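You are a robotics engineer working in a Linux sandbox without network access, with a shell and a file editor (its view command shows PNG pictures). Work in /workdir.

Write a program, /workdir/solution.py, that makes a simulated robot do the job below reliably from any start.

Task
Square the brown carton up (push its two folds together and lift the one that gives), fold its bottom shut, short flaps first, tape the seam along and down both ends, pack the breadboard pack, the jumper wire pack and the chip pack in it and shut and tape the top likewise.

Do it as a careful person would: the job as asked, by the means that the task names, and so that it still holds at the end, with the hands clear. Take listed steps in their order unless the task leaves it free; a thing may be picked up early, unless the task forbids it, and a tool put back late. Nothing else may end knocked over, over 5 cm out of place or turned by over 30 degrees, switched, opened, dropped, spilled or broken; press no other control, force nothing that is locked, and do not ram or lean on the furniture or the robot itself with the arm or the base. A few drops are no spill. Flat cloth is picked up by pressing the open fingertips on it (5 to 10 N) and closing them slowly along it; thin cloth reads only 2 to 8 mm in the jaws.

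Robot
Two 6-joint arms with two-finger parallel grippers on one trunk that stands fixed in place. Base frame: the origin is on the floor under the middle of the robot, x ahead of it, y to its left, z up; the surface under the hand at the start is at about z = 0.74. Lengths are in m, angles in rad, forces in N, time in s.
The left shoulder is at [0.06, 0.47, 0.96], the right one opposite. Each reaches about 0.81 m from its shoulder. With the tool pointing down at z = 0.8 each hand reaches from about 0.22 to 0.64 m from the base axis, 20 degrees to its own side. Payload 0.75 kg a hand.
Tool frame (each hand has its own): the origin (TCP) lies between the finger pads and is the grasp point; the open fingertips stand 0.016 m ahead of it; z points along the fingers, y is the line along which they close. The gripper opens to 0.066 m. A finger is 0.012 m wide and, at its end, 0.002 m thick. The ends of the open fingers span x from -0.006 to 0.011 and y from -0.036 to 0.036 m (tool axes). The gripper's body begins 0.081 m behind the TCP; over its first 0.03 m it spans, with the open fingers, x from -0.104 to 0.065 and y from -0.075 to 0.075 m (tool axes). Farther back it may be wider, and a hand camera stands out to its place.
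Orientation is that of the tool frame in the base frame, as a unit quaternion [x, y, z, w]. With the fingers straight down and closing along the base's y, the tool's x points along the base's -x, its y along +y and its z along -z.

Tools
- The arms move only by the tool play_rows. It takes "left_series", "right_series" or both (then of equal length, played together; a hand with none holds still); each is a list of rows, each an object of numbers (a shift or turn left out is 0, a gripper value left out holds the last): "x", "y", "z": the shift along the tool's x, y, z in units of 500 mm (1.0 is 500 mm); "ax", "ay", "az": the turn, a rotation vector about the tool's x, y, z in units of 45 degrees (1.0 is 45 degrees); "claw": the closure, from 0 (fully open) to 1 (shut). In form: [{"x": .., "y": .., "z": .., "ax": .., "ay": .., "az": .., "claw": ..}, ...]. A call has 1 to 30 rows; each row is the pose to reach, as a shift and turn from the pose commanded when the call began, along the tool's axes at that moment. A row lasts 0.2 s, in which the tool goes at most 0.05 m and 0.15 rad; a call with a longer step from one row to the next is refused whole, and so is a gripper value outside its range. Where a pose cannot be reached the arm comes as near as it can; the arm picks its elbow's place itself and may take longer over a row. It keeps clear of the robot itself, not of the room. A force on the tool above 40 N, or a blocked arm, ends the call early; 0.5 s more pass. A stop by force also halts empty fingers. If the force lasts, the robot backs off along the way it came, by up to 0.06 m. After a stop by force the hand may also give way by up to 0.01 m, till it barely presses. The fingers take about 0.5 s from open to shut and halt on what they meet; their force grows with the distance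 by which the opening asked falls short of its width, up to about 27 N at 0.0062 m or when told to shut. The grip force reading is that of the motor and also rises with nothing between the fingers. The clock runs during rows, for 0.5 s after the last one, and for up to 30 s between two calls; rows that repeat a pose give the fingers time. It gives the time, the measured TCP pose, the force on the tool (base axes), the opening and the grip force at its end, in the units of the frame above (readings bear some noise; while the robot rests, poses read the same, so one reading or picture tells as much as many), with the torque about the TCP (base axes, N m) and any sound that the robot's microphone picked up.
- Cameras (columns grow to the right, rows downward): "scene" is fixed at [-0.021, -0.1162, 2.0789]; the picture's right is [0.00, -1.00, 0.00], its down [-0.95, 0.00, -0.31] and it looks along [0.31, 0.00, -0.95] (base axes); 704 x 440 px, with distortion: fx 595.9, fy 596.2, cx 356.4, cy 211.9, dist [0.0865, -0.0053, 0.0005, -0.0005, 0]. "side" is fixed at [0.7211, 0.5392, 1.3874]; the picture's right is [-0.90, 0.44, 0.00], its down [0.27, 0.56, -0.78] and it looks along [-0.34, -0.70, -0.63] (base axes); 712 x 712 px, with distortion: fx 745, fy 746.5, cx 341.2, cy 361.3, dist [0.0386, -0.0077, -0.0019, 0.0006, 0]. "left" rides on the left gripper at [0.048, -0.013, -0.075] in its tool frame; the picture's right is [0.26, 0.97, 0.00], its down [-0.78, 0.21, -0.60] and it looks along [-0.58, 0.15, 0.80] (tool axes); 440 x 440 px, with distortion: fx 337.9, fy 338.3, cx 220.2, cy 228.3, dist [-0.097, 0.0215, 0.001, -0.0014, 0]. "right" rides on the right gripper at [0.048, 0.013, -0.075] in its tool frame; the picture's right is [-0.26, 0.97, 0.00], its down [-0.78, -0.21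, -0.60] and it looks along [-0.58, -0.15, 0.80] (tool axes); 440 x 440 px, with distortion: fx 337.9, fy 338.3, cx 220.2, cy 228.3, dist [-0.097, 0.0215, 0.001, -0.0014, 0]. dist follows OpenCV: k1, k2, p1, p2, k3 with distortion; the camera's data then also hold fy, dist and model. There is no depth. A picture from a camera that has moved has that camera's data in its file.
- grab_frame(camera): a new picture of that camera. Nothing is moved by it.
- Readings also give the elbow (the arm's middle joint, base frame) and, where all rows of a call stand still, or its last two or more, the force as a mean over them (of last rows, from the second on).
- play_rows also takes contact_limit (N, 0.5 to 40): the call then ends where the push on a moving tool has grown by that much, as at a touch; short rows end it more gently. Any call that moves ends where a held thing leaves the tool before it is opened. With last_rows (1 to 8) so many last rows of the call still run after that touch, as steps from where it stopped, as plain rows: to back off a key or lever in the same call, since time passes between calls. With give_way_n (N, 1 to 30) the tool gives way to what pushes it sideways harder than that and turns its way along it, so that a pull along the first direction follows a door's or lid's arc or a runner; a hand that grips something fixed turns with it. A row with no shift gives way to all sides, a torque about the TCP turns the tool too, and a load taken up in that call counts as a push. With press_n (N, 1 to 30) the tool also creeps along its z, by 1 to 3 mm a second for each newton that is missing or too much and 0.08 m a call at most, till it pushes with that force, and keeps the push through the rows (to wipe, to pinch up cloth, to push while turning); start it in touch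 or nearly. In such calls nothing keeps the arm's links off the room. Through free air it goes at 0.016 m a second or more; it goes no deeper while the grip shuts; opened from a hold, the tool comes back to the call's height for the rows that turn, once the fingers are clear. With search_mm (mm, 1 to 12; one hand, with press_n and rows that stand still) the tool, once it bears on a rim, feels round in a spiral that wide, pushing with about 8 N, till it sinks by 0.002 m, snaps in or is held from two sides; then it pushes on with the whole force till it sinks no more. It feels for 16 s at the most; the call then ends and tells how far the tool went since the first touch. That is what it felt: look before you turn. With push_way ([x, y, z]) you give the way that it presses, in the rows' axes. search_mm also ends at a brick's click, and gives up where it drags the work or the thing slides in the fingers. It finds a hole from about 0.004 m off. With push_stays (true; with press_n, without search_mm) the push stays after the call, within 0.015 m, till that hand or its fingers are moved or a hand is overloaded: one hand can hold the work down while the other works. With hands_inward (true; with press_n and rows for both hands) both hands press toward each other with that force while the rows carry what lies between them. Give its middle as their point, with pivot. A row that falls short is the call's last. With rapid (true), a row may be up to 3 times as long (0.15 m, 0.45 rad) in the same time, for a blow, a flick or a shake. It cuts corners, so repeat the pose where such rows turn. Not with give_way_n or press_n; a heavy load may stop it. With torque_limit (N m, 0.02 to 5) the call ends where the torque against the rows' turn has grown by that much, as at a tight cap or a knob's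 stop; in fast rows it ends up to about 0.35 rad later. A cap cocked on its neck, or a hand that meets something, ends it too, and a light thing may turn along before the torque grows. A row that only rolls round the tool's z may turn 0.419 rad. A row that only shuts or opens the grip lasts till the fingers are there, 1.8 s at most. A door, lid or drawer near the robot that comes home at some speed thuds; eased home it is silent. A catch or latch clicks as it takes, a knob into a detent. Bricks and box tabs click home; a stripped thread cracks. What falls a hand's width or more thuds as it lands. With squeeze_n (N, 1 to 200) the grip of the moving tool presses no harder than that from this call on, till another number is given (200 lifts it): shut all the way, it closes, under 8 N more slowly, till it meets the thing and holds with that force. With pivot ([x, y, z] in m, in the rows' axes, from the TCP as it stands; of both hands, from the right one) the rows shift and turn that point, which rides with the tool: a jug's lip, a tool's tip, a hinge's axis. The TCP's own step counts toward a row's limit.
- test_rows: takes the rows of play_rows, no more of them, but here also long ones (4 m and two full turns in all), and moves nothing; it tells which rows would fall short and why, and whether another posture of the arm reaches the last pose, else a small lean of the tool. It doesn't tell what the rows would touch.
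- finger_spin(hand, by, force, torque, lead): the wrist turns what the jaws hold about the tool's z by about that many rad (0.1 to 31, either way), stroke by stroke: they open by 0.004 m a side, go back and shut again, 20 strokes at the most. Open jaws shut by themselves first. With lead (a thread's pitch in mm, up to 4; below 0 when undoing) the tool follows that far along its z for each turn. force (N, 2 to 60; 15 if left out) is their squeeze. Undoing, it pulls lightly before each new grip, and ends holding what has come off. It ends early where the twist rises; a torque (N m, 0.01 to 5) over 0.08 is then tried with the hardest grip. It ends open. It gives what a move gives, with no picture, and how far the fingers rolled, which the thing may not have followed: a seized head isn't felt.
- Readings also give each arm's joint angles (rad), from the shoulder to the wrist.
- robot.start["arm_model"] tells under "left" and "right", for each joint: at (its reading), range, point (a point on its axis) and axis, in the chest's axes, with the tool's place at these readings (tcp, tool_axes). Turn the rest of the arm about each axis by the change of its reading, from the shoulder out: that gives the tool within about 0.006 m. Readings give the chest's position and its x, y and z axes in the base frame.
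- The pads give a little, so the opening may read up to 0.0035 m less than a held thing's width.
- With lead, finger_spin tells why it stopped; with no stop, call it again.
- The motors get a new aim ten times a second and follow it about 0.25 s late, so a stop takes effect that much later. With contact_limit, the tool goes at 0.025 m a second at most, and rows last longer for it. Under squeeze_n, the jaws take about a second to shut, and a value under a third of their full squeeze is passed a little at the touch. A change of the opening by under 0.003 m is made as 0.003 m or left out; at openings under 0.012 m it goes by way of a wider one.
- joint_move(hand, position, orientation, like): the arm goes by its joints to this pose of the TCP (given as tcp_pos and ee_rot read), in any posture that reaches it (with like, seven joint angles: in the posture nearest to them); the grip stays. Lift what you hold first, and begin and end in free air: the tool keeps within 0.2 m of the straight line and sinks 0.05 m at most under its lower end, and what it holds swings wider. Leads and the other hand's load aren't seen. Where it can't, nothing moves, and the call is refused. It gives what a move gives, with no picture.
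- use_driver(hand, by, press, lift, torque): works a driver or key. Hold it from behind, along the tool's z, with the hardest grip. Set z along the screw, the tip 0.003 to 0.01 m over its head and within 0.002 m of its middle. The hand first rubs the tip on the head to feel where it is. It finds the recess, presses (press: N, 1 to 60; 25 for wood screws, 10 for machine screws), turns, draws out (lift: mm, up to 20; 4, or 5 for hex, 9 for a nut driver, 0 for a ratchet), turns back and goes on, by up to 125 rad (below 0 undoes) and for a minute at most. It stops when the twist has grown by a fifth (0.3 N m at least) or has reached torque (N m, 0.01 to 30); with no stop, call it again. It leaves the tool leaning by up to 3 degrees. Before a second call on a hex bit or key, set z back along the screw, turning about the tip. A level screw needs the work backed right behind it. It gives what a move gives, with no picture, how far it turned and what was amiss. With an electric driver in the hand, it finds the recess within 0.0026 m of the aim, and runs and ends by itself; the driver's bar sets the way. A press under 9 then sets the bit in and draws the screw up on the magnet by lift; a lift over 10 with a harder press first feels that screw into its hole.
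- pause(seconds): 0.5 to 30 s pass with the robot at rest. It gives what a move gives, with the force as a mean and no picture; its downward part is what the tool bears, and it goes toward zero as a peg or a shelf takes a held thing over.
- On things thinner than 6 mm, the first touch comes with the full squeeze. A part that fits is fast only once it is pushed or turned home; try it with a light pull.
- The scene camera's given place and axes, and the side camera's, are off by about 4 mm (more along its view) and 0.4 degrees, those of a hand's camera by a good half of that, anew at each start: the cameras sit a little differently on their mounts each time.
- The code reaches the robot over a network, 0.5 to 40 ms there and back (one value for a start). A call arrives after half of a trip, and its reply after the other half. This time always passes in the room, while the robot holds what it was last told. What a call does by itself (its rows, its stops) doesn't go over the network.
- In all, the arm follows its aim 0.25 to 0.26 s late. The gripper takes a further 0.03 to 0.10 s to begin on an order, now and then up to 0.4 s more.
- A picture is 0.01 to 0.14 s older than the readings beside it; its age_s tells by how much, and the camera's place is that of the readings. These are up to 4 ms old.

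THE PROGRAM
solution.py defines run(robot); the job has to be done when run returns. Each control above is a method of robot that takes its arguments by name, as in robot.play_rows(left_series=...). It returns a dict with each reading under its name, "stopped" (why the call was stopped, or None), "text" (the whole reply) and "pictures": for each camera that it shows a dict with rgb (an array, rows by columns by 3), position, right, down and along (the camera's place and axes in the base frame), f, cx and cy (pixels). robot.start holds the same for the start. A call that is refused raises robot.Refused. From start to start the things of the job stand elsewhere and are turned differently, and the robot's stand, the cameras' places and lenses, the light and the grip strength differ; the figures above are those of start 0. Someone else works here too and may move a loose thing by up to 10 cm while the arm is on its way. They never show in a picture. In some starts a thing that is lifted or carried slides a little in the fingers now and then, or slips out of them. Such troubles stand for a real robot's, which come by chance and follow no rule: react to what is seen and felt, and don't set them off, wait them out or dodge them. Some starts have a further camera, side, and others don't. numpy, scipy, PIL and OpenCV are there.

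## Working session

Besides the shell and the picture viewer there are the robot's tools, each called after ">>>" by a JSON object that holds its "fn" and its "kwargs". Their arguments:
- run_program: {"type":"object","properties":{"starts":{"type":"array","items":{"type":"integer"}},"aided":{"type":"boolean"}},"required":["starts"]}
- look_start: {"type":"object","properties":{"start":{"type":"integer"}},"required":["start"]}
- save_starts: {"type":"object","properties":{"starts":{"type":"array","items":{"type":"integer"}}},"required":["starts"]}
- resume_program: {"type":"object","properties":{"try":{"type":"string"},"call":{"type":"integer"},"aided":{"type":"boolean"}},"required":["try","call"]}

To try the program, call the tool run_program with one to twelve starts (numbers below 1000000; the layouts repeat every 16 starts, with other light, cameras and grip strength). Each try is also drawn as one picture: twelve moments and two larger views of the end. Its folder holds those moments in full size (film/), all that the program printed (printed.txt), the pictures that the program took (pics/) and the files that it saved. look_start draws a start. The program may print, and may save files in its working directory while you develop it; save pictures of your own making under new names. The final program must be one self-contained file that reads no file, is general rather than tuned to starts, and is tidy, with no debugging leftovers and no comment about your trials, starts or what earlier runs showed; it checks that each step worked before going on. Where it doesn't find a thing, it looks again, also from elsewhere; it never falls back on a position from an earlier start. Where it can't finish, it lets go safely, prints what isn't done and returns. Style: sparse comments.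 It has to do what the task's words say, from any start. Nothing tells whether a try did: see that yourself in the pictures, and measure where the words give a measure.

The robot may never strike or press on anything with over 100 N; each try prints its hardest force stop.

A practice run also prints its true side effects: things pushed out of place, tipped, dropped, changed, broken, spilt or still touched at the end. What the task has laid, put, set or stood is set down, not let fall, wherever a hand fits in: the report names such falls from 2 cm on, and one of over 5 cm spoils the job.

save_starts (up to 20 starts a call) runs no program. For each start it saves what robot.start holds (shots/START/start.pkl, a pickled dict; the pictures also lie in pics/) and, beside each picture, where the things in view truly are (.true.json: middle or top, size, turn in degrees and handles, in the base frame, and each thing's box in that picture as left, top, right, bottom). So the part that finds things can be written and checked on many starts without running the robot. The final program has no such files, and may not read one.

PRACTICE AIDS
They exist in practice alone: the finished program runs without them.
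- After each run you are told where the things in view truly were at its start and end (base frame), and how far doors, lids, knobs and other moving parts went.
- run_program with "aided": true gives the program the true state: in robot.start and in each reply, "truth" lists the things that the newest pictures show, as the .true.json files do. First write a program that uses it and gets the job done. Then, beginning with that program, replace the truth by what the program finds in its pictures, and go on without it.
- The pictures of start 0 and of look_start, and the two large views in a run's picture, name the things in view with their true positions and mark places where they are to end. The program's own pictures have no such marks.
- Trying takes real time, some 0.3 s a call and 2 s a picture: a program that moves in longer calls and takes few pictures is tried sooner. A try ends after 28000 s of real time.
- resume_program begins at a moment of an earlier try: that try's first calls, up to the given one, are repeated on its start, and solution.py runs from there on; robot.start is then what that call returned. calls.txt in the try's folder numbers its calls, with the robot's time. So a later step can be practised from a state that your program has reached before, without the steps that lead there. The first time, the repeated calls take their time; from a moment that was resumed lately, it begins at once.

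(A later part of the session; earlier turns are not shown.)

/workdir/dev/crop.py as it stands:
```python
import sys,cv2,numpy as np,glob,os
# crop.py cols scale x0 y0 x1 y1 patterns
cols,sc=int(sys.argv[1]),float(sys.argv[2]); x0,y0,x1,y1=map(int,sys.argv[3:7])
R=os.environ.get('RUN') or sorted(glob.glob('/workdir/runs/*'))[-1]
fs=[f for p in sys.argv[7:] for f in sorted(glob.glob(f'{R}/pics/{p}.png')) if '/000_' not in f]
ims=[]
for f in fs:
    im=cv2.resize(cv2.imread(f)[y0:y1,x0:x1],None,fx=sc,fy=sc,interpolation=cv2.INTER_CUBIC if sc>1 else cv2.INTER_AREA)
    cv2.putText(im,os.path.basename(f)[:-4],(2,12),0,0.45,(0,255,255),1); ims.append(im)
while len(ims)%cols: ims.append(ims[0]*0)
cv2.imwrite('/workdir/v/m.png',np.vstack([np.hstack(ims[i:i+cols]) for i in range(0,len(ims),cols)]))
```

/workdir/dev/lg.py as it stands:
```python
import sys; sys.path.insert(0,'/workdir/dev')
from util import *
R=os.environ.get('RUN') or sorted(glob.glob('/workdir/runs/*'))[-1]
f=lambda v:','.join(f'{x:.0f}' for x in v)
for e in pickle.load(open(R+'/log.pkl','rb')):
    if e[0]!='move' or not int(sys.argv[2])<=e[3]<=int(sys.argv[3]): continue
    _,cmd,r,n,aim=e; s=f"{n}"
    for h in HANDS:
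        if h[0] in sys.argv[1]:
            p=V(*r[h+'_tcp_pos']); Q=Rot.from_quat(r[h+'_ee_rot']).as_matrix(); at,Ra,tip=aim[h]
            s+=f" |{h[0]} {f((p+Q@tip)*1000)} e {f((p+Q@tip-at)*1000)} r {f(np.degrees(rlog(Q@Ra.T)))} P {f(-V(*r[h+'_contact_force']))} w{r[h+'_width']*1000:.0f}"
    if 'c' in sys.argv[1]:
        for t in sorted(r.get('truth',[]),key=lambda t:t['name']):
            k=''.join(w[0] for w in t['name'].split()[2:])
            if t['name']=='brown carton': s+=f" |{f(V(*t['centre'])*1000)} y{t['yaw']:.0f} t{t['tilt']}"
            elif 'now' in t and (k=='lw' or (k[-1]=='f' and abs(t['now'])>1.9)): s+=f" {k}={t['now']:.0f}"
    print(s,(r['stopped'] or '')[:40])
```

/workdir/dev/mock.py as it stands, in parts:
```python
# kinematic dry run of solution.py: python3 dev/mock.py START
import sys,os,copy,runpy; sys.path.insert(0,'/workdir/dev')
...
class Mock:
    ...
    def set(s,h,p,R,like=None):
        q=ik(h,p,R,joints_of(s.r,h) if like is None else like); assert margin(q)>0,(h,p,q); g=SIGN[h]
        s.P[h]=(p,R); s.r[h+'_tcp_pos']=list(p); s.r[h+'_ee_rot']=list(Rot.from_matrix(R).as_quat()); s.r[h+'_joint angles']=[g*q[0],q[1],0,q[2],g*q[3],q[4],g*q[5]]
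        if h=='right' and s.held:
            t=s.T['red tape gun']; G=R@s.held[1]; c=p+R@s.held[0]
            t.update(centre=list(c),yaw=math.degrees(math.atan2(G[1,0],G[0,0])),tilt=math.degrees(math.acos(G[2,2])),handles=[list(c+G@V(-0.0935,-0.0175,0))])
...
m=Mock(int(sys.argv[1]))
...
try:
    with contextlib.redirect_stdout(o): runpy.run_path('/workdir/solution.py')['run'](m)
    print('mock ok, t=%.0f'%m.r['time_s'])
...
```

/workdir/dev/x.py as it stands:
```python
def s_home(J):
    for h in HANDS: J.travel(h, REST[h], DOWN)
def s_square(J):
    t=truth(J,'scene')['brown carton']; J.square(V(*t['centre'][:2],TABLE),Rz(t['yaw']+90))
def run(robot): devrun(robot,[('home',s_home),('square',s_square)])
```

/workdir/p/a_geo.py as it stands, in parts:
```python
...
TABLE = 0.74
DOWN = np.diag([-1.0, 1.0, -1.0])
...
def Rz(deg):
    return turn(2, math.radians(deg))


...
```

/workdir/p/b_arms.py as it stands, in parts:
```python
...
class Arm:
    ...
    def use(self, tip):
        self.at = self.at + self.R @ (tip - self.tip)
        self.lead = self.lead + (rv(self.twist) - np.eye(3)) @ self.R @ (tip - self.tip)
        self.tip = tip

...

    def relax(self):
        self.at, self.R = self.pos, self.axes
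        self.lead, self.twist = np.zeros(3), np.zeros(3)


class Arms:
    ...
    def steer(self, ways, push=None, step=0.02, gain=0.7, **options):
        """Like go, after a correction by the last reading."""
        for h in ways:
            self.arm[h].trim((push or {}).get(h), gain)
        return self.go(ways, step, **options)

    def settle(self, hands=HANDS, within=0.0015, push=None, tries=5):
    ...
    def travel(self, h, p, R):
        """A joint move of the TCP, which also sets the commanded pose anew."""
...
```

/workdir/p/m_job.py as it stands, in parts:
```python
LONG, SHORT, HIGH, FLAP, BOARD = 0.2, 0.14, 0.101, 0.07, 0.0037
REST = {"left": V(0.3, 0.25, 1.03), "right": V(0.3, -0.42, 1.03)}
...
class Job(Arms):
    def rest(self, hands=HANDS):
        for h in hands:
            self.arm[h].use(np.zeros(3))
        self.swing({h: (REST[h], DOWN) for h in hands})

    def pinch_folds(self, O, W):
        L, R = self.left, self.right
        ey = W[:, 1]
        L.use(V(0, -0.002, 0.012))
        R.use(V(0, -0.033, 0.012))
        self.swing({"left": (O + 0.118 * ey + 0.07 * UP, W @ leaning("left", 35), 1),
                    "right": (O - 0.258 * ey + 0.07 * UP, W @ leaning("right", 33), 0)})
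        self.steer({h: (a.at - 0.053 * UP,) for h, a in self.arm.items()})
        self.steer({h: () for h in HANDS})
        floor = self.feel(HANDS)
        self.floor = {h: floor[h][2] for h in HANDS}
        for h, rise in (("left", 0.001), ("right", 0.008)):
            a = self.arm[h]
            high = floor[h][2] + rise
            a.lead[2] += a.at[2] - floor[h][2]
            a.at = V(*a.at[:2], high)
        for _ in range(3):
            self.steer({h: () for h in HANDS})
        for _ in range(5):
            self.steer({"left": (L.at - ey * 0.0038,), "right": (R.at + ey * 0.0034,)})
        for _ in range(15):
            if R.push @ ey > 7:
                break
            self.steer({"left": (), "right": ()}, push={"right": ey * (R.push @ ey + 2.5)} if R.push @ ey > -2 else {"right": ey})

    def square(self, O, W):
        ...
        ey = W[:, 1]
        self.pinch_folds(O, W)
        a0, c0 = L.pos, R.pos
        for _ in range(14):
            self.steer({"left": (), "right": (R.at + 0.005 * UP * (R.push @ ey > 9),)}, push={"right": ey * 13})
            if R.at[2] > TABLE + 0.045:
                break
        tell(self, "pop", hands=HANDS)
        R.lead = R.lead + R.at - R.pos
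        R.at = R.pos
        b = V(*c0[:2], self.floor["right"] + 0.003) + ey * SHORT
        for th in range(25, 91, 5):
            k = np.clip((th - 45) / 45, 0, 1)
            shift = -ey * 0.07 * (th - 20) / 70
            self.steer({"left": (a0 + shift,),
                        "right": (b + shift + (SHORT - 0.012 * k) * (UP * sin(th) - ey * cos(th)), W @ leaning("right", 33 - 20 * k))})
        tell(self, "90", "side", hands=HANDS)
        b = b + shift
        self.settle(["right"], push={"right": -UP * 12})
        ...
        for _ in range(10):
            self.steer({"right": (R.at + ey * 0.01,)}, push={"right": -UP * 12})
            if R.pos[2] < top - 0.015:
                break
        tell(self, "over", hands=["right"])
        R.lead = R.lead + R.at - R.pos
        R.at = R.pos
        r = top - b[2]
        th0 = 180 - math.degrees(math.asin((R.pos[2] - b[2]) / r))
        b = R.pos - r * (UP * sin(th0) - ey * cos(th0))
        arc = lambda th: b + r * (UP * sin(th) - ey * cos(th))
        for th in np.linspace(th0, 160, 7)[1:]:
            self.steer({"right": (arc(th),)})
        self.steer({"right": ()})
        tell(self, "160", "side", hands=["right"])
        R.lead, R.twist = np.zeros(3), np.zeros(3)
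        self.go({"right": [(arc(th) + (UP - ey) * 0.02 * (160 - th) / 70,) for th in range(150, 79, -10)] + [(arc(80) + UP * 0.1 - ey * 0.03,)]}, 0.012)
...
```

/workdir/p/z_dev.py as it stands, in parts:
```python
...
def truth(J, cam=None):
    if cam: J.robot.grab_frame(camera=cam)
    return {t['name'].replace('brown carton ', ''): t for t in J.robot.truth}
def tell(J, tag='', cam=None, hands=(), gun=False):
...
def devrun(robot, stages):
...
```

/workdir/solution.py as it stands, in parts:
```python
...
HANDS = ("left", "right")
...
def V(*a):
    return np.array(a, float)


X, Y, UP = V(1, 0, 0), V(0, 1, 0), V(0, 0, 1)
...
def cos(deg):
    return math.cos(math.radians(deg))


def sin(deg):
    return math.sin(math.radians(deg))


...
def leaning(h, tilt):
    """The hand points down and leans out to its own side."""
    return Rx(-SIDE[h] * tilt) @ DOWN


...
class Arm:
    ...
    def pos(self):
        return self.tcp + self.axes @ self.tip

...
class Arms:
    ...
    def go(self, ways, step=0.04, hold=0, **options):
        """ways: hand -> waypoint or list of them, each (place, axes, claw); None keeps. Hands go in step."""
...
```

```bash
cd /workdir && python3 - <<'E'
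s=open('dev/mock.py').read()
s=s.replace("with contextlib.redirect_stdout(o): runpy.run_path('/workdir/solution.py')['run'](m)","""G={}; exec(compile(open('/workdir/solution.py').read(),'/workdir/solution.py','exec'),G)
    def trim(a,push=None,gain=0):
        if push is not None: a.fake=V(*push)
    def read(a,r,old=G['Arm'].read): old(a,r); a.push=getattr(a,'fake',np.zeros(3))
    G['Arm'].trim=trim; G['Arm'].read=read
    def feel(J,hands,way=V(0,0,-1),force=5,far=0.04,step=0):
        J.go({h:(J.arm[h].at+way*min(0.012,far/2),) for h in hands}); return {h:J.arm[h].pos for h in hands}
    G['Arms'].feel=feel
    if G.get('RESUME'):
        st=pickle.loads(G['_z'].decompress(G['_b64'].b64decode(G['RESUME'][2])))
        for h in HANDS: m.set(h,*st['arm'][h]['cmd'],st['arm'][h]['q'])
        R=glob.glob('/workdir/runs/'+os.environ.get('RES','none')+'*/log.pkl')
    with contextlib.redirect_stdout(o): G['run'](m)""")
open('dev/mock.py','w').write(s)
s=open('p/m_job.py').read()
s=s.replace("math.asin((R.pos[2] - b[2]) / r)","math.asin(min(0.95, (R.pos[2] - b[2]) / r))")
open('p/m_job.py','w').write(s)
E
./mk dev/x.py; python3 dev/mock.py 6
```

```text
mock ok, t=53
```

>>> {"fn": "run_program", "kwargs": {"starts": [6], "aided": true}}

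```text
start 6: the program ran to its end; ended at 69 s after 75 calls; force stops 6, the hardest at 59 N; side effects: kit carton right is still touched; kit carton front bottom is still touched; picture: runs/026_start6/film.png
truly, at the start (base frame, m): brown carton middle [0.311, -0.117, 0.742], turned -91.0 degrees; breadboard pack middle [0.513, 0.094, 0.75], turned -108.0 degrees; brown carton inside top [0.267, -0.116, 0.813], turned -91.0 degrees; jumper wire pack middle [0.334, 0.111, 0.753], turned 100.0 degrees; chip pack middle [0.224, 0.051, 0.752], turned 103.0 degrees; brown carton back wall middle [0.308, -0.257, 0.751], turned to 178.0 degrees (shut 90.0, open 0.0); brown carton back top flap middle [0.395, -0.259, 0.751], turned to 0.0 degrees (shut 90.0, open 0.0); brown carton back bottom flap middle [0.222, -0.255, 0.751], turned to 0.0 degrees (shut 90.0, open 0.0); brown carton front top flap middle [0.398, -0.119, 0.742], turned to 0.0 degrees (shut 90.0, open 0.0); brown carton left wall middle [0.312, -0.087, 0.748], turned to 2.0 degrees (shut 90.0, open 0.0); brown carton left top flap middle [0.394, -0.089, 0.748], turned to 0.0 degrees (shut 90.0, open 0.0); brown carton front bottom flap middle [0.225, -0.115, 0.742], turned to 0.0 degrees (shut 90.0, open 0.0); brown carton left bottom flap middle [0.23, -0.085, 0.748], turned to 0.0 degrees (shut 90.0, open 0.0); red tape gun middle [0.502, -0.425, 0.769], turned 23.0 degrees; red meter lead middle [0.57, 0.408, 0.806]; black meter lead middle [0.577, 0.406, 0.806]
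truly, at the end (base frame, m): brown carton middle [0.3, -0.5, 0.835], turned -85.0 degrees; breadboard pack middle [0.513, 0.094, 0.75], turned -108.0 degrees; jumper wire pack middle [0.334, 0.111, 0.753], turned 100.0 degrees; chip pack middle [0.224, 0.051, 0.752], turned 103.0 degrees; brown carton back wall middle [0.3, -0.393, 0.93], turned to 95.8 degrees (shut 90.0, open 0.0); brown carton right wall middle [0.305, -0.506, 0.965], turned to 84.2 degrees (shut 90.0, open 0.0); brown carton back top flap middle [0.386, -0.39, 0.926], turned to 0.0 degrees (shut 90.0, open 0.0); brown carton back bottom flap middle [0.214, -0.395, 0.933], turned to 0.0 degrees (shut 90.0, open 0.0); brown carton right top flap middle [0.388, -0.503, 0.961], turned to -0.0 degrees (shut 90.0, open 0.0); brown carton right bottom flap middle [0.223, -0.509, 0.968], turned to -0.0 degrees (shut 90.0, open 0.0); brown carton front top flap middle [0.386, -0.497, 0.831], turned to 1.1 degrees (shut 90.0, open 0.0); brown carton front bottom flap middle [0.213, -0.503, 0.839], turned to 1.3 degrees (shut 90.0, open 0.0); brown carton left wall middle [0.294, -0.387, 0.8], turned to 84.2 degrees (shut 90.0, open 0.0); brown carton left top flap middle [0.377, -0.384, 0.796], turned to 0.1 degrees (shut 90.0, open 0.0); brown carton left bottom flap middle [0.212, -0.39, 0.803], turned to 0.0 degrees (shut 90.0, open 0.0); red tape gun middle [0.502, -0.425, 0.769], turned 23.0 degrees
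truly, parts that move: brown carton back wall turns from 90 (shut) to 0 (open) degrees: 178 at the start, 45 to 178 on the way, 95.8 at the end; brown carton back top flap turns from 90 (shut) to 0 (open) degrees: 0 at the start, 0 to 0 on the way, 0 at the end; brown carton back bottom flap turns from 90 (shut) to 0 (open) degrees: 0 at the start, 0 to 0 on the way, 0 at the end; brown carton front top flap turns from 90 (shut) to 0 (open) degrees: 0 at the start, 0 to 1.1 on the way, 1.1 at the end; brown carton left wall turns from 90 (shut) to 0 (open) degrees: 2 at the start, 2 to 135.1 on the way, 84.2 at the end; brown carton left top flap turns from 90 (shut) to 0 (open) degrees: 0 at the start, 0 to 0.1 on the way, 0.1 at the end; brown carton front bottom flap turns from 90 (shut) to 0 (open) degrees: 0 at the start, 0 to 1.3 on the way, 1.3 at the end; brown carton left bottom flap turns from 90 (shut) to 0 (open) degrees: 0 at the start, 0 to 0 on the way, 0 at the end
<pop@30> lw=2 | 311,-113,752 y-92 t6 | L 316,-16,743 e 3,2,0 P -5,-8,-8 | R 306,-354,787 e -1,4,-0 P 0,9,2 
STOP@36 stopped in row 1 (left hand): the force on the tool passed its limit a
STOP@41 stopped in row 1 (left hand): the force on the tool passed its limit a
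STOP@43 stopped in row 1 (left hand): the force on the tool passed its limit a
<90@45> lw=79 | 323,-166,743 y-93 t1 | L 330,-70,745 e 15,17,3 P 7,-22,-12 | R 318,-296,884 e 7,-6,9 P 1,8,-21 
<press@50> lw=82 | 320,-169,743 y-96 t1 | L 331,-72,745 e 16,15,3 P 3,-14,-7 | R 311,-288,886 e -0,2,11 P -1,5,-16 
<alone@53> lw=82 | 320,-168,742 y-96 t0 | R 310,-287,886 e -0,3,11 P -2,3,-15 
<over@63> lw=124 | 311,-169,742 y-96 t0 | R 311,-191,866 e -2,-0,-10 P 2,2,-2 
STOP@67 stopped in row 2 (right hand): the force on the tool passed its limit 
STOP@68 stopped in row 3 (right hand): the force on the tool passed its limit 
STOP@69 stopped in row 3 (right hand): the force on the tool passed its limit 
<160@71> lw=135 | 329,-125,742 y-94 t1 | R 329,-127,849 e -0,-0,0 P -0,-1,-4 
<square@75> lw=84 | 300,-500,835 y-85 t54
```

```bash
cd /workdir && python3 dev/lg.py lrc 14 46 | sed 's/ r [-0-9,]*//g; s/ w[0-9]*//g'; python3 dev/lg.py rc 54 74 | sed 's/ w[0-9]*//g'; python3 dev/crop.py 4 0.8 150 100 650 550 '*_side'
```

```text
14 |l 313,1,742 e -1,-0,-1 P 6,-10,-12 |r 303,-375,752 e -3,0,-0 P -1,0,2 |311,-117,742 y-91 t0 lw=2 
15 |l 313,1,742 e -1,-0,-1 P 6,-8,-12 |r 304,-375,752 e -3,0,0 P 1,-1,-0 |311,-117,742 y-91 t0 lw=2 
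16 |l 313,-1,742 e 0,2,-0 P 4,-5,-6 |r 307,-372,753 e 0,-1,0 P 0,0,2 |311,-117,742 y-91 t0 lw=2 
17 |l 316,-5,742 e 3,1,-0 P 1,-4,-4 |r 307,-368,753 e 0,-0,0 P -0,1,2 |311,-117,742 y-91 t0 lw=2 
18 |l 316,-9,742 e 3,2,-1 P 2,-5,-6 |r 306,-365,753 e -1,0,1 P 1,1,1 |311,-117,742 y-91 t0 lw=2 
19 |l 316,-13,743 e 3,1,-0 P 1,-3,-2 |r 308,-361,753 e 2,-0,1 P 0,0,0 |311,-117,742 y-91 t0 lw=2 
20 |l 316,-16,743 e 3,2,-0 P 3,-10,-6 |r 308,-359,753 e 1,-1,1 P 2,2,-1 |312,-115,742 y-92 t0 lw=2 
21 |l 316,-17,743 e 4,1,-0 P 1,-10,-6 |r 310,-360,753 e 3,-2,0 P 3,7,-5 |312,-116,742 y-91 t0 lw=2 
22 |l 316,-17,742 e 4,1,-0 P -0,-9,-5 |r 310,-360,752 e 3,-2,0 P 4,15,-8 |313,-116,742 y-91 t0 lw=2 
23 |l 317,-17,742 e 4,1,-0 P -1,-5,-9 |r 305,-359,753 e -1,-2,-5 P 0,8,2 |311,-116,742 y-92 t0 lw=2 
24 |l 317,-17,743 e 4,1,-0 P -1,-9,-12 |r 307,-358,754 e 1,-0,-3 P 1,14,2 |312,-115,742 y-92 t0 lw=2 
25 |l 317,-17,743 e 4,2,-0 P -2,-9,-9 |r 309,-358,762 e 3,-0,-1 P -0,14,2 |313,-115,744 y-91 t1 lw=2 
26 |l 317,-17,743 e 4,1,-0 P -3,-9,-9 |r 311,-357,768 e 4,1,1 P -1,13,2 |313,-115,746 y-91 t3 lw=2 
27 |l 317,-17,743 e 4,1,-0 P -4,-10,-7 |r 306,-357,772 e -1,1,0 P -1,11,2 |312,-115,748 y-92 t3 lw=2 
28 |l 317,-17,743 e 4,1,0 P -4,-8,-8 |r 306,-356,777 e -1,2,0 P -1,10,1 |311,-114,749 y-92 t4 lw=2 
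29 |l 317,-17,743 e 4,1,-0 P -5,-10,-6 |r 307,-355,781 e -0,3,-1 P 1,16,1 |312,-114,750 y-92 t5 lw=2 
30 |l 316,-16,743 e 3,2,0 P -5,-8,-8 |r 306,-354,787 e -1,4,-0 P 0,9,2 |311,-113,752 y-92 t6 lw=2 
31 |l 315,-18,743 e -1,4,0 P -1,-18,-10 |r 306,-353,805 e -4,-1,-2 P 2,10,0 |310,-114,757 y-92 t9 lw=2 
32 |l 316,-25,743 e -0,2,0 P -2,-10,-4 |r 310,-352,816 e -0,-0,-1 P 2,10,1 |312,-123,746 y-91 t2 lw=24 
33 |l 313,-34,743 e -3,-2,0 P 2,-18,-13 |r 311,-349,828 e 1,1,1 P 1,9,-1 |310,-132,742 y-91 t0 lw=35 
34 |l 314,-38,743 e -2,-1,1 P -0,-13,-5 |r 311,-346,838 e 1,1,1 P 1,8,-3 |311,-136,742 y-91 t0 lw=40 
35 |l 314,-41,743 e -2,1,1 P 4,-22,-15 |r 310,-341,847 e 0,3,1 P 0,6,-1 |311,-139,742 y-91 t0 lw=45 
36 |l 315,-43,743 e -1,4,1 P 2,-4,-7 |r 313,-342,852 e 3,-2,-1 P -1,3,-2 |312,-141,744 y-91 t1 lw=45 stopped in row 1 (left hand): the force 
37 |l 317,-45,744 e 1,7,1 P 6,-13,-6 |r 303,-338,852 e -7,-4,-8 P 0,5,-0 |310,-142,742 y-93 t0 lw=48 
38 |l 322,-51,744 e 6,6,2 P 7,-18,-12 |r 308,-330,862 e -2,-1,-3 P -0,3,0 |315,-148,742 y-93 t0 lw=56 
39 |l 326,-57,744 e 10,5,1 P 6,-19,-12 |r 313,-323,869 e 2,-1,0 P -0,4,-1 |319,-154,742 y-93 t0 lw=61 
40 |l 328,-61,744 e 12,6,2 P 9,-29,-20 |r 314,-317,875 e 4,-1,2 P 2,6,-8 |320,-159,742 y-93 t0 lw=66 
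41 |l 329,-64,744 e 13,8,2 P 1,-4,-6 |r 316,-313,879 e 6,-4,4 P -1,1,-1 |321,-162,743 y-93 t0 lw=69 stopped in row 1 (left hand): the force 
42 |l 329,-65,744 e 13,12,2 P 5,-20,-17 |r 314,-310,879 e 4,-7,3 P 3,7,-13 |321,-162,743 y-94 t0 lw=71 
43 |l 330,-69,745 e 15,13,2 P 5,-18,-12 |r 318,-307,881 e 7,-11,5 P -1,2,-4 |323,-166,743 y-93 t1 lw=74 stopped in row 1 (left hand): the force 
44 |l 330,-70,745 e 15,17,3 P 7,-22,-12 |r 318,-296,884 e 7,-6,9 P 1,8,-21 |323,-166,743 y-93 t1 lw=79 
46 |l 331,-71,745 e 16,16,3 P 4,-15,-10 |r 312,-292,885 e 1,-2,10 P -1,6,-10 |321,-168,743 y-95 t1 lw=80 
54 |r 311,-282,887 e -0,-1,12 r 0,-0,-0 P -2,6,-13 |320,-168,742 y-96 t0 lw=84 
55 |r 312,-268,888 e 1,2,13 r 0,0,0 P -2,2,-12 |319,-168,742 y-96 t0 lw=90 
56 |r 312,-261,888 e 1,-1,13 r 0,-0,0 P -3,3,-12 |319,-168,742 y-95 t0 lw=93 
57 |r 309,-249,887 e -2,1,12 r -0,0,-0 P -2,2,-8 |316,-167,742 y-96 t0 lw=97 
58 |r 311,-239,885 e -1,1,10 r -0,0,0 P -2,2,-9 |316,-167,742 y-96 t0 lw=101 
59 |r 311,-230,883 e -1,0,8 r 0,-0,0 P -2,0,-9 |316,-167,742 y-96 t0 lw=105 
60 |r 312,-219,880 e -0,1,5 r 0,0,-0 P -2,1,-6 |316,-167,742 y-96 t0 lw=110 
61 |r 309,-210,876 e -3,0,1 r -0,1,0 P -0,2,-7 |311,-169,742 y-96 t0 lw=115 
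62 |r 310,-201,872 e -3,-1,-4 r -0,0,0 P 1,1,-4 |311,-169,742 y-96 t0 lw=119 
63 |r 311,-191,866 e -2,-0,-10 r -0,0,-0 P 2,2,-2 |311,-169,742 y-96 t0 lw=124 
64 |r 309,-177,857 e -1,0,-0 r -0,0,0 P 1,1,-2 |311,-169,742 y-96 t0 lw=130 
65 |r 312,-168,848 e 1,-2,2 r -0,0,-0 P 3,4,-8 |311,-168,742 y-96 t0 lw=135 
66 |r 319,-155,848 e 8,1,13 r 1,-1,-1 P 5,11,-25 |318,-155,742 y-94 t0 lw=135 
67 |r 323,-144,848 e 12,3,25 r 2,-2,-1 P -2,-2,-2 |322,-143,742 y-94 t0 lw=135 stopped in row 2 (right hand): the force
68 |r 325,-136,848 e 14,3,39 r 2,-2,-1 P 0,-1,-2 |325,-135,742 y-95 t0 lw=135 stopped in row 3 (right hand): the force
69 |r 329,-126,849 e 17,6,54 r 3,-1,-1 P -0,-1,-4 |329,-125,742 y-94 t1 lw=135 stopped in row 3 (right hand): the force
70 |r 329,-127,849 e -0,-0,0 r -0,0,-0 P -0,-1,-4 |329,-125,742 y-94 t1 lw=135 
72 |r 310,-316,957 e 1,1,-27 r -0,1,1 P -0,-1,3 |308,-317,791 y-92 t30 lw=99 
73 |r 310,-318,979 e 1,-1,-5 r -0,1,2 P 0,0,1 |308,-334,804 y-92 t39 lw=92 
74 |r 306,-419,1026 e 6,1,-4 r 0,0,1 P -2,-0,3 |300,-500,835 y-85 t54 lw=84 
```

View /workdir/v/m.png

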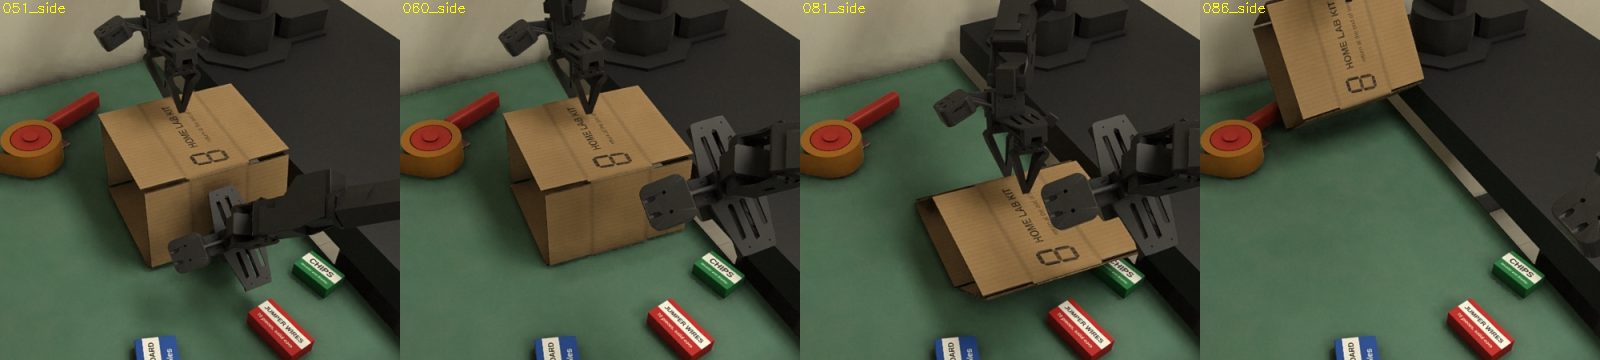

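```bash
cd /workdir
python3 - <<'E'
s=open('/workdir/p/m_job.py').read()
i=s.index("        for h, rise in"); j=s.index("        for _ in range(3):")
s=s[:i]+'''        for h, rise in (("left", 0.0025), ("right", 0.008)):
            a = self.arm[h]
            a.lead[2] += a.at[2] - floor[h][2] + 0.003
            a.at = V(*a.at[:2], floor[h][2] + rise)
'''+s[j:]
i=s.index("        R.lead = R.lead + R.at - R.pos\n        R.at = R.pos\n        b = V(")
s=s[:i]+'''        R.rebase()
        b = V(*c0[:2], self.floor["right"] + 0.005) + ey * SHORT
        for th in range(25, 91, 5):
            k = np.clip((th - 45) / 45, 0, 1)
            shift = -ey * 0.07 * max(th - 30, 0) / 60
            out = UP * sin(th) - ey * cos(th)
            self.steer({"left": (a0 + shift + UP * 0.005 * (th > 25),),
                        "right": (b + shift + SHORT * out, W @ leaning("right", 33 - 27 * k))},
                       push={"right": -out * 5} if th > 45 else None)
        tell(self, "90", hands=HANDS)
        self.go({"right": (None, W @ leaning("right", -1))}, 0.01)
        R.rebase()
        R.use(V(0, 0.033, 0.014))
        self.steer({"right": (None, W @ leaning("right", -7))}, push={"right": -UP * 10})
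        self.settle(["right"], push={"right": -UP * 10})
        tell(self, "press", "side", hands=HANDS)
        self.go({"left": (L.at + ey * 0.02 + UP * 0.01,)}, 0.01)
        self.go({"left": [(L.at + ey * 0.05 + UP * 0.05,), (L.at + ey * 0.12 + UP * 0.2,)]})
        top = R.pos[2]
        for _ in range(18):
            deep = top - R.pos[2]
            drop = SHORT - math.sqrt(SHORT ** 2 - min(math.sqrt(SHORT ** 2 - (SHORT - deep) ** 2) + 0.01, 0.11) ** 2) - deep
            self.steer({"right": (R.at + ey * 0.01 - UP * drop,)}, push={"right": -UP * 9})
            top = max(top, R.pos[2])
            if top - R.pos[2] > 0.037 and top - R.pos[2] - deep < 0.002:
                break
        tell(self, "135", "side", hands=["right"])
        R.relax()
        b = R.pos - SHORT * (UP * sin(135) - ey * cos(135))
        self.go({"right": [(b + SHORT * (UP * sin(th) - ey * cos(th)) + UP * 0.02 * (135 - th) / 45,) for th in range(125, 84, -10)]}, 0.012)
        self.go({"right": (R.at + UP * 0.08,)})
        self.rest()
        tell(self, "square", "side")

'''
s=s.replace('W @ leaning("left", 35)','W @ leaning("left", 40)')
open('/workdir/p/m_job.py','w').write(s)
s=open('/workdir/p/b_arms.py').read()
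s=s.replace('''    def relax(self):''','''    def rebase(self):
        """Take the place reached as the aim, with the command unchanged."""
        self.lead, self.at = self.lead + self.at - self.pos, self.pos

    def relax(self):''')
open('/workdir/p/b_arms.py','w').write(s)
E
./mk dev/x.py; python3 dev/mock.py 6
```

```text
mock ok, t=48
```

>>> {"fn": "run_program", "kwargs": {"starts": [6], "aided": true}}

```text
start 6: the program ran to its end; ended at 72 s after 83 calls; force stops 0; side effects: none; picture: runs/027_start6/film.png
truly, at the start (base frame, m): brown carton middle [0.311, -0.117, 0.742], turned -91.0 degrees; breadboard pack middle [0.513, 0.094, 0.75], turned -108.0 degrees; brown carton inside top [0.267, -0.116, 0.813], turned -91.0 degrees; jumper wire pack middle [0.334, 0.111, 0.753], turned 100.0 degrees; chip pack middle [0.224, 0.051, 0.752], turned 103.0 degrees; brown carton back wall middle [0.308, -0.257, 0.751], turned to 178.0 degrees (shut 90.0, open 0.0); brown carton back top flap middle [0.395, -0.259, 0.751], turned to 0.0 degrees (shut 90.0, open 0.0); brown carton back bottom flap middle [0.222, -0.255, 0.751], turned to 0.0 degrees (shut 90.0, open 0.0); brown carton front top flap middle [0.398, -0.119, 0.742], turned to 0.0 degrees (shut 90.0, open 0.0); brown carton left wall middle [0.312, -0.087, 0.748], turned to 2.0 degrees (shut 90.0, open 0.0); brown carton left top flap middle [0.394, -0.089, 0.748], turned to 0.0 degrees (shut 90.0, open 0.0); brown carton front bottom flap middle [0.225, -0.115, 0.742], turned to 0.0 degrees (shut 90.0, open 0.0); brown carton left bottom flap middle [0.23, -0.085, 0.748], turned to 0.0 degrees (shut 90.0, open 0.0); red tape gun middle [0.502, -0.425, 0.769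], turned 23.0 degrees; red meter lead middle [0.57, 0.408, 0.806]; black meter lead middle [0.577, 0.406, 0.806]
truly, at the end (base frame, m): brown carton middle [0.322, 0.019, 0.742], turned -94.0 degrees; breadboard pack middle [0.513, 0.094, 0.75], turned -108.0 degrees; brown carton inside top [0.277, 0.023, 0.813], turned -94.0 degrees; jumper wire pack middle [0.344, 0.164, 0.753], turned 86.0 degrees; chip pack middle [0.236, 0.157, 0.752], turned 86.0 degrees; red tape gun middle [0.502, -0.425, 0.769], turned 23.0 degrees; brown carton left wall middle [0.324, 0.049, 0.748], turned to 2.0 degrees (shut 90.0, open 0.0); brown carton left bottom flap middle [0.242, 0.056, 0.748], turned to 0.0 degrees (shut 90.0, open 0.0); brown carton left top flap middle [0.406, 0.043, 0.748], turned to 0.0 degrees (shut 90.0, open 0.0); brown carton front bottom flap middle [0.236, 0.026, 0.742], turned to 0.0 degrees (shut 90.0, open 0.0); red meter lead middle [0.57, 0.408, 0.806]; black meter lead middle [0.577, 0.406, 0.806]; brown carton front top flap middle [0.408, 0.013, 0.742], turned to 0.0 degrees (shut 90.0, open 0.0); brown carton right wall middle [0.309, -0.15, 0.744], turned to 2.0 degrees (shut 90.0, open 0.0); brown carton right top flap middle [0.391, -0.156, 0.744], turned to -0.1 degrees (shut 90.0, open 0.0); red meter probe middle [0.596, 0.41, 0.806], turned -90.0 degrees
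truly, parts that move: brown carton back wall turns from 90 (shut) to 0 (open) degrees: 178 at the start, 178 to 178 on the way, 178 at the end; brown carton back top flap turns from 90 (shut) to 0 (open) degrees: 0 at the start, 0 to 0 on the way, 0 at the end; brown carton back bottom flap turns from 90 (shut) to 0 (open) degrees: 0 at the start, 0 to 0 on the way, 0 at the end; brown carton front top flap turns from 90 (shut) to 0 (open) degrees: 0 at the start, 0 to 0 on the way, 0 at the end; brown carton left wall turns from 90 (shut) to 0 (open) degrees: 2 at the start, 2 to 2 on the way, 2 at the end; brown carton left top flap turns from 90 (shut) to 0 (open) degrees: 0 at the start, 0 to 0 on the way, 0 at the end; brown carton front bottom flap turns from 90 (shut) to 0 (open) degrees: 0 at the start, 0 to 0 on the way, 0 at the end; brown carton left bottom flap turns from 90 (shut) to 0 (open) degrees: 0 at the start, 0 to 0 on the way, 0 at the end
<pop@48> lw=2 | 324,22,743 y-94 t1 | L 316,-17,753 e 3,1,2 P -1,-7,-9 | R 309,-220,755 e 2,138,-7 P 1,11,7 
<90@62> lw=2 | 328,4,742 y-93 t0 | L 312,-86,755 e 1,0,1 P 2,-4,-4 | R 310,-238,859 e 0,1,-30 P 1,1,1 
<press@70> lw=2 | 328,3,742 y-93 t0 | L 312,-86,755 e 1,-0,1 P 1,-2,-3 | R 311,-171,824 e -0,1,-31 P -1,-2,-1 
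<135@79> lw=2 | 322,19,742 y-94 t0 | R 314,-111,764 e 1,1,-68 P 1,2,-1 
<square@83> lw=2 | 322,19,742 y-94 t0
```

```bash
cd /workdir && python3 dev/lg.py lrc 6 32 | sed 's/ r [-0-9,]*//g; s/ w[0-9]*//g'; cat dev/s1.py | head -50
```

```text
6 |l 313,2,755 e -1,1,-2 P 2,-2,-2 |r 307,-376,756 e 0,-1,-1 P -1,0,0 |311,-117,742 y-91 t0 lw=2 
7 |l 313,2,752 e -0,1,-2 P 2,-2,-2 |r 308,-376,754 e 1,-1,0 P -1,-1,-2 |311,-117,742 y-91 t0 lw=2 
8 |l 313,2,749 e -0,1,-2 P 0,-3,-1 |r 307,-376,751 e 1,-1,0 P -1,1,-1 |311,-117,742 y-91 t0 lw=2 
9 |l 313,1,748 e -0,0,0 P 1,-3,-5 |r 306,-376,748 e -0,-1,-0 P -0,-1,-1 |311,-117,742 y-91 t0 lw=2 
10 |l 314,-1,749 e 1,-2,4 P 3,-5,-11 |r 306,-376,745 e -1,-1,0 P -0,-0,-1 |311,-117,742 y-91 t0 lw=2 
11 |l 315,-1,749 e 2,-2,4 P 3,-5,-10 |r 306,-376,744 e -0,-1,2 P 4,4,-15 |311,-117,742 y-91 t0 lw=2 
12 |l 312,0,747 e -1,-1,-4 P -0,2,-4 |r 305,-376,754 e -1,-1,2 P -2,-0,2 |311,-117,742 y-91 t0 lw=2 
13 |l 312,0,748 e -1,-1,-3 P -2,3,-1 |r 305,-376,754 e -2,-1,2 P -0,1,0 |311,-117,742 y-91 t0 lw=2 
14 |l 313,2,748 e -0,1,-3 P -2,3,-1 |r 306,-374,754 e -1,1,2 P 1,0,-1 |311,-117,742 y-91 t0 lw=2 
15 |l 313,2,748 e -0,5,-3 P -1,1,1 |r 305,-372,753 e -2,-0,1 P 1,0,-2 |311,-117,742 y-91 t0 lw=2 
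16 |l 312,-5,752 e -1,2,0 P 1,-0,0 |r 305,-369,752 e -1,-1,-0 P 1,-1,-1 |311,-117,742 y-91 t0 lw=2 
17 |l 315,-12,757 e 2,-1,6 P 2,-1,0 |r 306,-364,752 e -1,0,-0 P 1,1,0 |311,-117,742 y-91 t0 lw=2 
18 |l 315,-14,754 e 2,0,3 P 1,-2,-1 |r 307,-362,752 e -0,-1,-0 P 1,0,-0 |311,-117,742 y-91 t0 lw=2 
19 |l 312,-19,753 e -0,-1,2 P 1,-2,-2 |r 306,-358,752 e -1,-0,-0 P 1,1,-2 |312,-115,742 y-92 t0 lw=2 
20 |l 312,-19,752 e -1,-1,0 P 2,-2,-1 |r 308,-355,753 e 1,3,1 P 2,0,-1 |312,-111,742 y-91 t0 lw=2 
21 |l 312,-18,751 e -0,-0,-0 P 0,-2,-1 |r 307,-351,752 e 1,7,0 P 2,1,-1 |313,-107,742 y-92 t0 lw=2 
22 |l 312,-18,751 e -0,-0,-1 P 1,-2,-0 |r 308,-347,752 e 1,11,0 P 2,1,-1 |313,-104,742 y-91 t0 lw=2 
23 |l 312,-18,750 e -0,-0,-1 P 1,-1,-1 |r 308,-344,752 e 1,14,0 P 1,1,-2 |314,-100,742 y-92 t0 lw=2 
24 |l 314,-20,752 e 1,-1,1 P 0,-0,-1 |r 307,-341,752 e -0,17,0 P 2,1,-1 |315,-98,742 y-92 t0 lw=2 
25 |l 313,-19,752 e 0,-1,1 P -0,-1,-1 |r 306,-338,752 e -1,20,0 P 1,0,-2 |316,-94,742 y-93 t0 lw=2 
26 |l 314,-19,751 e 1,-1,0 P -1,0,-1 |r 307,-334,752 e 0,24,-0 P 2,1,-2 |316,-91,742 y-92 t0 lw=2 
27 |l 313,-16,749 e 0,2,-2 P 1,-1,-0 |r 307,-331,752 e 1,27,-0 P 3,0,-1 |316,-87,742 y-92 t0 lw=2 
28 |l 313,-17,750 e 0,1,-1 P -0,1,-0 |r 308,-327,752 e 2,31,-0 P 2,1,-2 |315,-84,742 y-92 t0 lw=2 
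29 |l 312,-18,750 e -0,-0,-1 P 0,0,0 |r 307,-324,751 e -0,34,-1 P 1,0,-0 |316,-81,742 y-92 t0 lw=2 
30 |l 312,-18,750 e -0,-0,-1 P -0,1,0 |r 308,-320,752 e 1,38,0 P 2,1,-1 |315,-77,742 y-92 t0 lw=2 
31 |l 312,-18,750 e -0,-0,-1 P -1,0,1 |r 307,-318,752 e 0,40,0 P 2,1,-2 |315,-74,742 y-92 t0 lw=2 
32 |l 313,-18,751 e 0,-0,-0 P -2,1,0 |r 308,-313,752 e 1,45,-0 P 2,1,-2 |314,-70,742 y-92 t0 lw=2 
def _f(v): return ','.join(f'{x:.0f}' for x in v)
def run(robot):
    A = Arms(robot)
    A.sync('left',V(0.3,0.2,1.0),DOWN); A.sync('right',V(0.3,-0.4,1.0),DOWN)
    TIP={'left':V(0,0.033,0.012),'right':V(0,-0.033,0.012)}
    for tilt,hl,hr in [(30,a/1000,b/1000) for a,b in ((3,8),(0,8),(6,8),(3,4),(3,11),(0,0),(0,4),(3,0))]+[(10,0.001,0.001),(15,0.003,0.007),(45,0.002,0.007)]:
        t=A.truth('scene')['brown carton']
        W = Rz(t['yaw']+90); O = V(*t['centre'][:2],0.74); ey=W[:,1]
        R={'left':W@Rx(-tilt)@DOWN,'right':W@Rx(tilt)@DOWN}
        want={'left':O+W@V(0.03,0.118,0.07),'right':O+W@V(0.03,-0.258,0.07)}
        A.go(**{h:(want[h]-R[h]@TIP[h],R[h],0) for h in HANDS})
        def tip(h): p,Q=A.pose(h); return p+Q@TIP[h]
        def step(push=None,gain=0.7):
            g={}
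            for h in HANDS:
                p,Q=A.cmd[h]; e=(want[h]-tip(h))*gain
                if h=='right' and push is not None: e+=ey*(push-e@ey)
                Q2=rv(gain*rlog(R[h]@A.pose(h)[1].T))@Q
                g[h]=(p+Q@TIP[h]+e-Q2@TIP[h],Q2)
            return A.go(**g,step=0.01)
        for h in HANDS: want[h][2]=0.76
        step(gain=1); step()
        F0={h:A.force(h)[2] for h in HANDS}; done={}
        for k in range(20):
            A.go(**{h:(A.cmd[h][0]-V(0,0,0.003),None) for h in HANDS if h not in done})
            for h in HANDS:
                if h not in done and A.force(h)[2]>F0[h]+5: done[h]=tip(h)[2]
            if len(done)==2: break
        print('\n',tilt,hl,hr,[int(v*1000) for v in done.values()],end=' ')
        want['left'][2]=done.get('left',0.74)+hl; want['right'][2]=done.get('right',0.74)+hr
        step(); step(); step()
        for k in range(5):
            want['left']-=ey*0.0042; want['right']+=ey*0.003; step()
        lifted=0
        for k in range(30):
            F=-A.force('right')@ey
            if F>10 and lifted<5: lifted+=1; want['right'][2]+=0.005
            ok=step(push=0.001 if 0<lifted<5 else 0.003)
            T=A.truth(); a=T['left wall']['now']
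            if a>2.1: print(f'({a},{F:.0f})',end='')
            if not ok or a>6 or F>24: break
        print(' end',a,int(F),T['brown carton']['tilt'],end='')
        
        want['right'][2]-=0.005*lifted; step(push=-0.01); step(push=-0.01)
        A.go(left=(O+W@V(0.03,0.125,0.02)-R['left']@TIP['left'],R['left']),right=(O+W@V(0.03,-0.265,0.02)-R['right']@TIP['right'],R['right']),step=0.01)
        A.go(**{h:(A.cmd[h][0]+V(0,0,0.06),None) for h in HANDS})
```

```bash
cd /workdir && sed -i 's/W @ leaning("left", 40)/W @ leaning("left", 34)/' p/m_job.py && cat > dev/x.py <<'E'
def s_home(J):
    for h in HANDS: J.travel(h, REST[h], DOWN)
def s_square(J):
    t=truth(J,'scene')['brown carton']; J.square(V(*t['centre'][:2],TABLE),Rz(t['yaw']+90))
def run(robot): devrun(robot,[('home',s_home),('square',s_square)])
E
./mk dev/x.py; python3 dev/mock.py 6
```

```text
mock ok, t=48
```

>>> {"fn": "run_program", "kwargs": {"starts": [6], "aided": true}}

```text
start 6: the program ran to its end; ended at 58 s after 66 calls; force stops 0; side effects: none; picture: runs/028_start6/film.png
truly, at the start (base frame, m): brown carton middle [0.311, -0.117, 0.742], turned -91.0 degrees; breadboard pack middle [0.513, 0.094, 0.75], turned -108.0 degrees; brown carton inside top [0.267, -0.116, 0.813], turned -91.0 degrees; jumper wire pack middle [0.334, 0.111, 0.753], turned 100.0 degrees; chip pack middle [0.224, 0.051, 0.752], turned 103.0 degrees; brown carton back wall middle [0.308, -0.257, 0.751], turned to 178.0 degrees (shut 90.0, open 0.0); brown carton back top flap middle [0.395, -0.259, 0.751], turned to 0.0 degrees (shut 90.0, open 0.0); brown carton back bottom flap middle [0.222, -0.255, 0.751], turned to 0.0 degrees (shut 90.0, open 0.0); brown carton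 front top flap middle [0.398, -0.119, 0.742], turned to 0.0 degrees (shut 90.0, open 0.0); brown carton left wall middle [0.312, -0.087, 0.748], turned to 2.0 degrees (shut 90.0, open 0.0); brown carton left top flap middle [0.394, -0.089, 0.748], turned to 0.0 degrees (shut 90.0, open 0.0); brown carton front bottom flap middle [0.225, -0.115, 0.742], turned to 0.0 degrees (shut 90.0, open 0.0); brown carton left bottom flap middle [0.23, -0.085, 0.748], turned to 0.0 degrees (shut 90.0, open 0.0); red tape gun middle [0.502, -0.425, 0.769], turned 23.0 degrees; red meter lead middle [0.57, 0.408, 0.806]; black meter lead middle [0.577, 0.406, 0.806]
truly, at the end (base frame, m): brown carton middle [0.321, -0.184, 0.742], turned -93.0 degrees; breadboard pack middle [0.513, 0.094, 0.75], turned -108.0 degrees; jumper wire pack middle [0.334, 0.111, 0.753], turned 100.0 degrees; chip pack middle [0.224, 0.051, 0.752], turned 103.0 degrees; brown carton right wall middle [0.314, -0.293, 0.813], turned to 84.1 degrees (shut 90.0, open 0.0); brown carton right bottom flap middle [0.232, -0.288, 0.813], turned to -0.0 degrees (shut 90.0, open 0.0); brown carton back wall middle [0.32, -0.198, 0.885], turned to 95.9 degrees (shut 90.0, open 0.0); brown carton right top flap middle [0.396, -0.298, 0.813], turned to -0.0 degrees (shut 90.0, open 0.0); brown carton back bottom flap middle [0.234, -0.193, 0.885], turned to 0.0 degrees (shut 90.0, open 0.0); brown carton back top flap middle [0.406, -0.204, 0.885], turned to 0.0 degrees (shut 90.0, open 0.0); red tape gun middle [0.502, -0.425, 0.769], turned 23.0 degrees; red meter lead middle [0.57, 0.408, 0.806]; brown carton front bottom flap middle [0.234, -0.179, 0.742], turned to 0.1 degrees (shut 90.0, open 0.0); black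 meter lead middle [0.577, 0.406, 0.806]; brown carton front top flap middle [0.407, -0.189, 0.742], turned to 0.3 degrees (shut 90.0, open 0.0); brown carton left wall middle [0.326, -0.09, 0.814], turned to 84.1 degrees (shut 90.0, open 0.0)
truly, parts that move: brown carton back wall turns from 90 (shut) to 0 (open) degrees: 178 at the start, 45 to 178 on the way, 95.9 at the end; brown carton back top flap turns from 90 (shut) to 0 (open) degrees: 0 at the start, 0 to 0 on the way, 0 at the end; brown carton back bottom flap turns from 90 (shut) to 0 (open) degrees: 0 at the start, 0 to 0 on the way, 0 at the end; brown carton front top flap turns from 90 (shut) to 0 (open) degrees: 0 at the start, 0 to 0.3 on the way, 0.3 at the end; brown carton left wall turns from 90 (shut) to 0 (open) degrees: 2 at the start, 2 to 135.1 on the way, 84.1 at the end; brown carton left top flap turns from 90 (shut) to 0 (open) degrees: 0 at the start, 0 to 0 on the way, 0 at the end; brown carton front bottom flap turns from 90 (shut) to 0 (open) degrees: 0 at the start, 0 to 0.1 on the way, 0.1 at the end; brown carton left bottom flap turns from 90 (shut) to 0 (open) degrees: 0 at the start, 0 to 0 on the way, 0 at the end
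<pop@30> lw=16 | 314,-113,742 y-93 t0 | L 318,-16,745 e 6,2,0 P -5,-10,-11 | R 304,-349,786 e -2,9,-1 P -0,14,1 
<90@44> lw=84 | 321,-179,744 y-95 t1 | L 323,-81,749 e 9,6,-2 P 0,-11,1 | R 312,-295,886 e 2,-6,-3 P 3,8,-5 
<press@47> lw=83 | 323,-179,742 y-95 t0 | L 324,-81,747 e 10,6,-4 P 1,-10,2 | R 315,-226,889 e -0,-0,0 P 3,8,-8 
<135@62> lw=135 | 321,-183,752 y-93 t6 | R 322,-104,851 e 4,3,12 P 6,10,-27 
<square@66> lw=84 | 321,-184,742 y-93 t0
```

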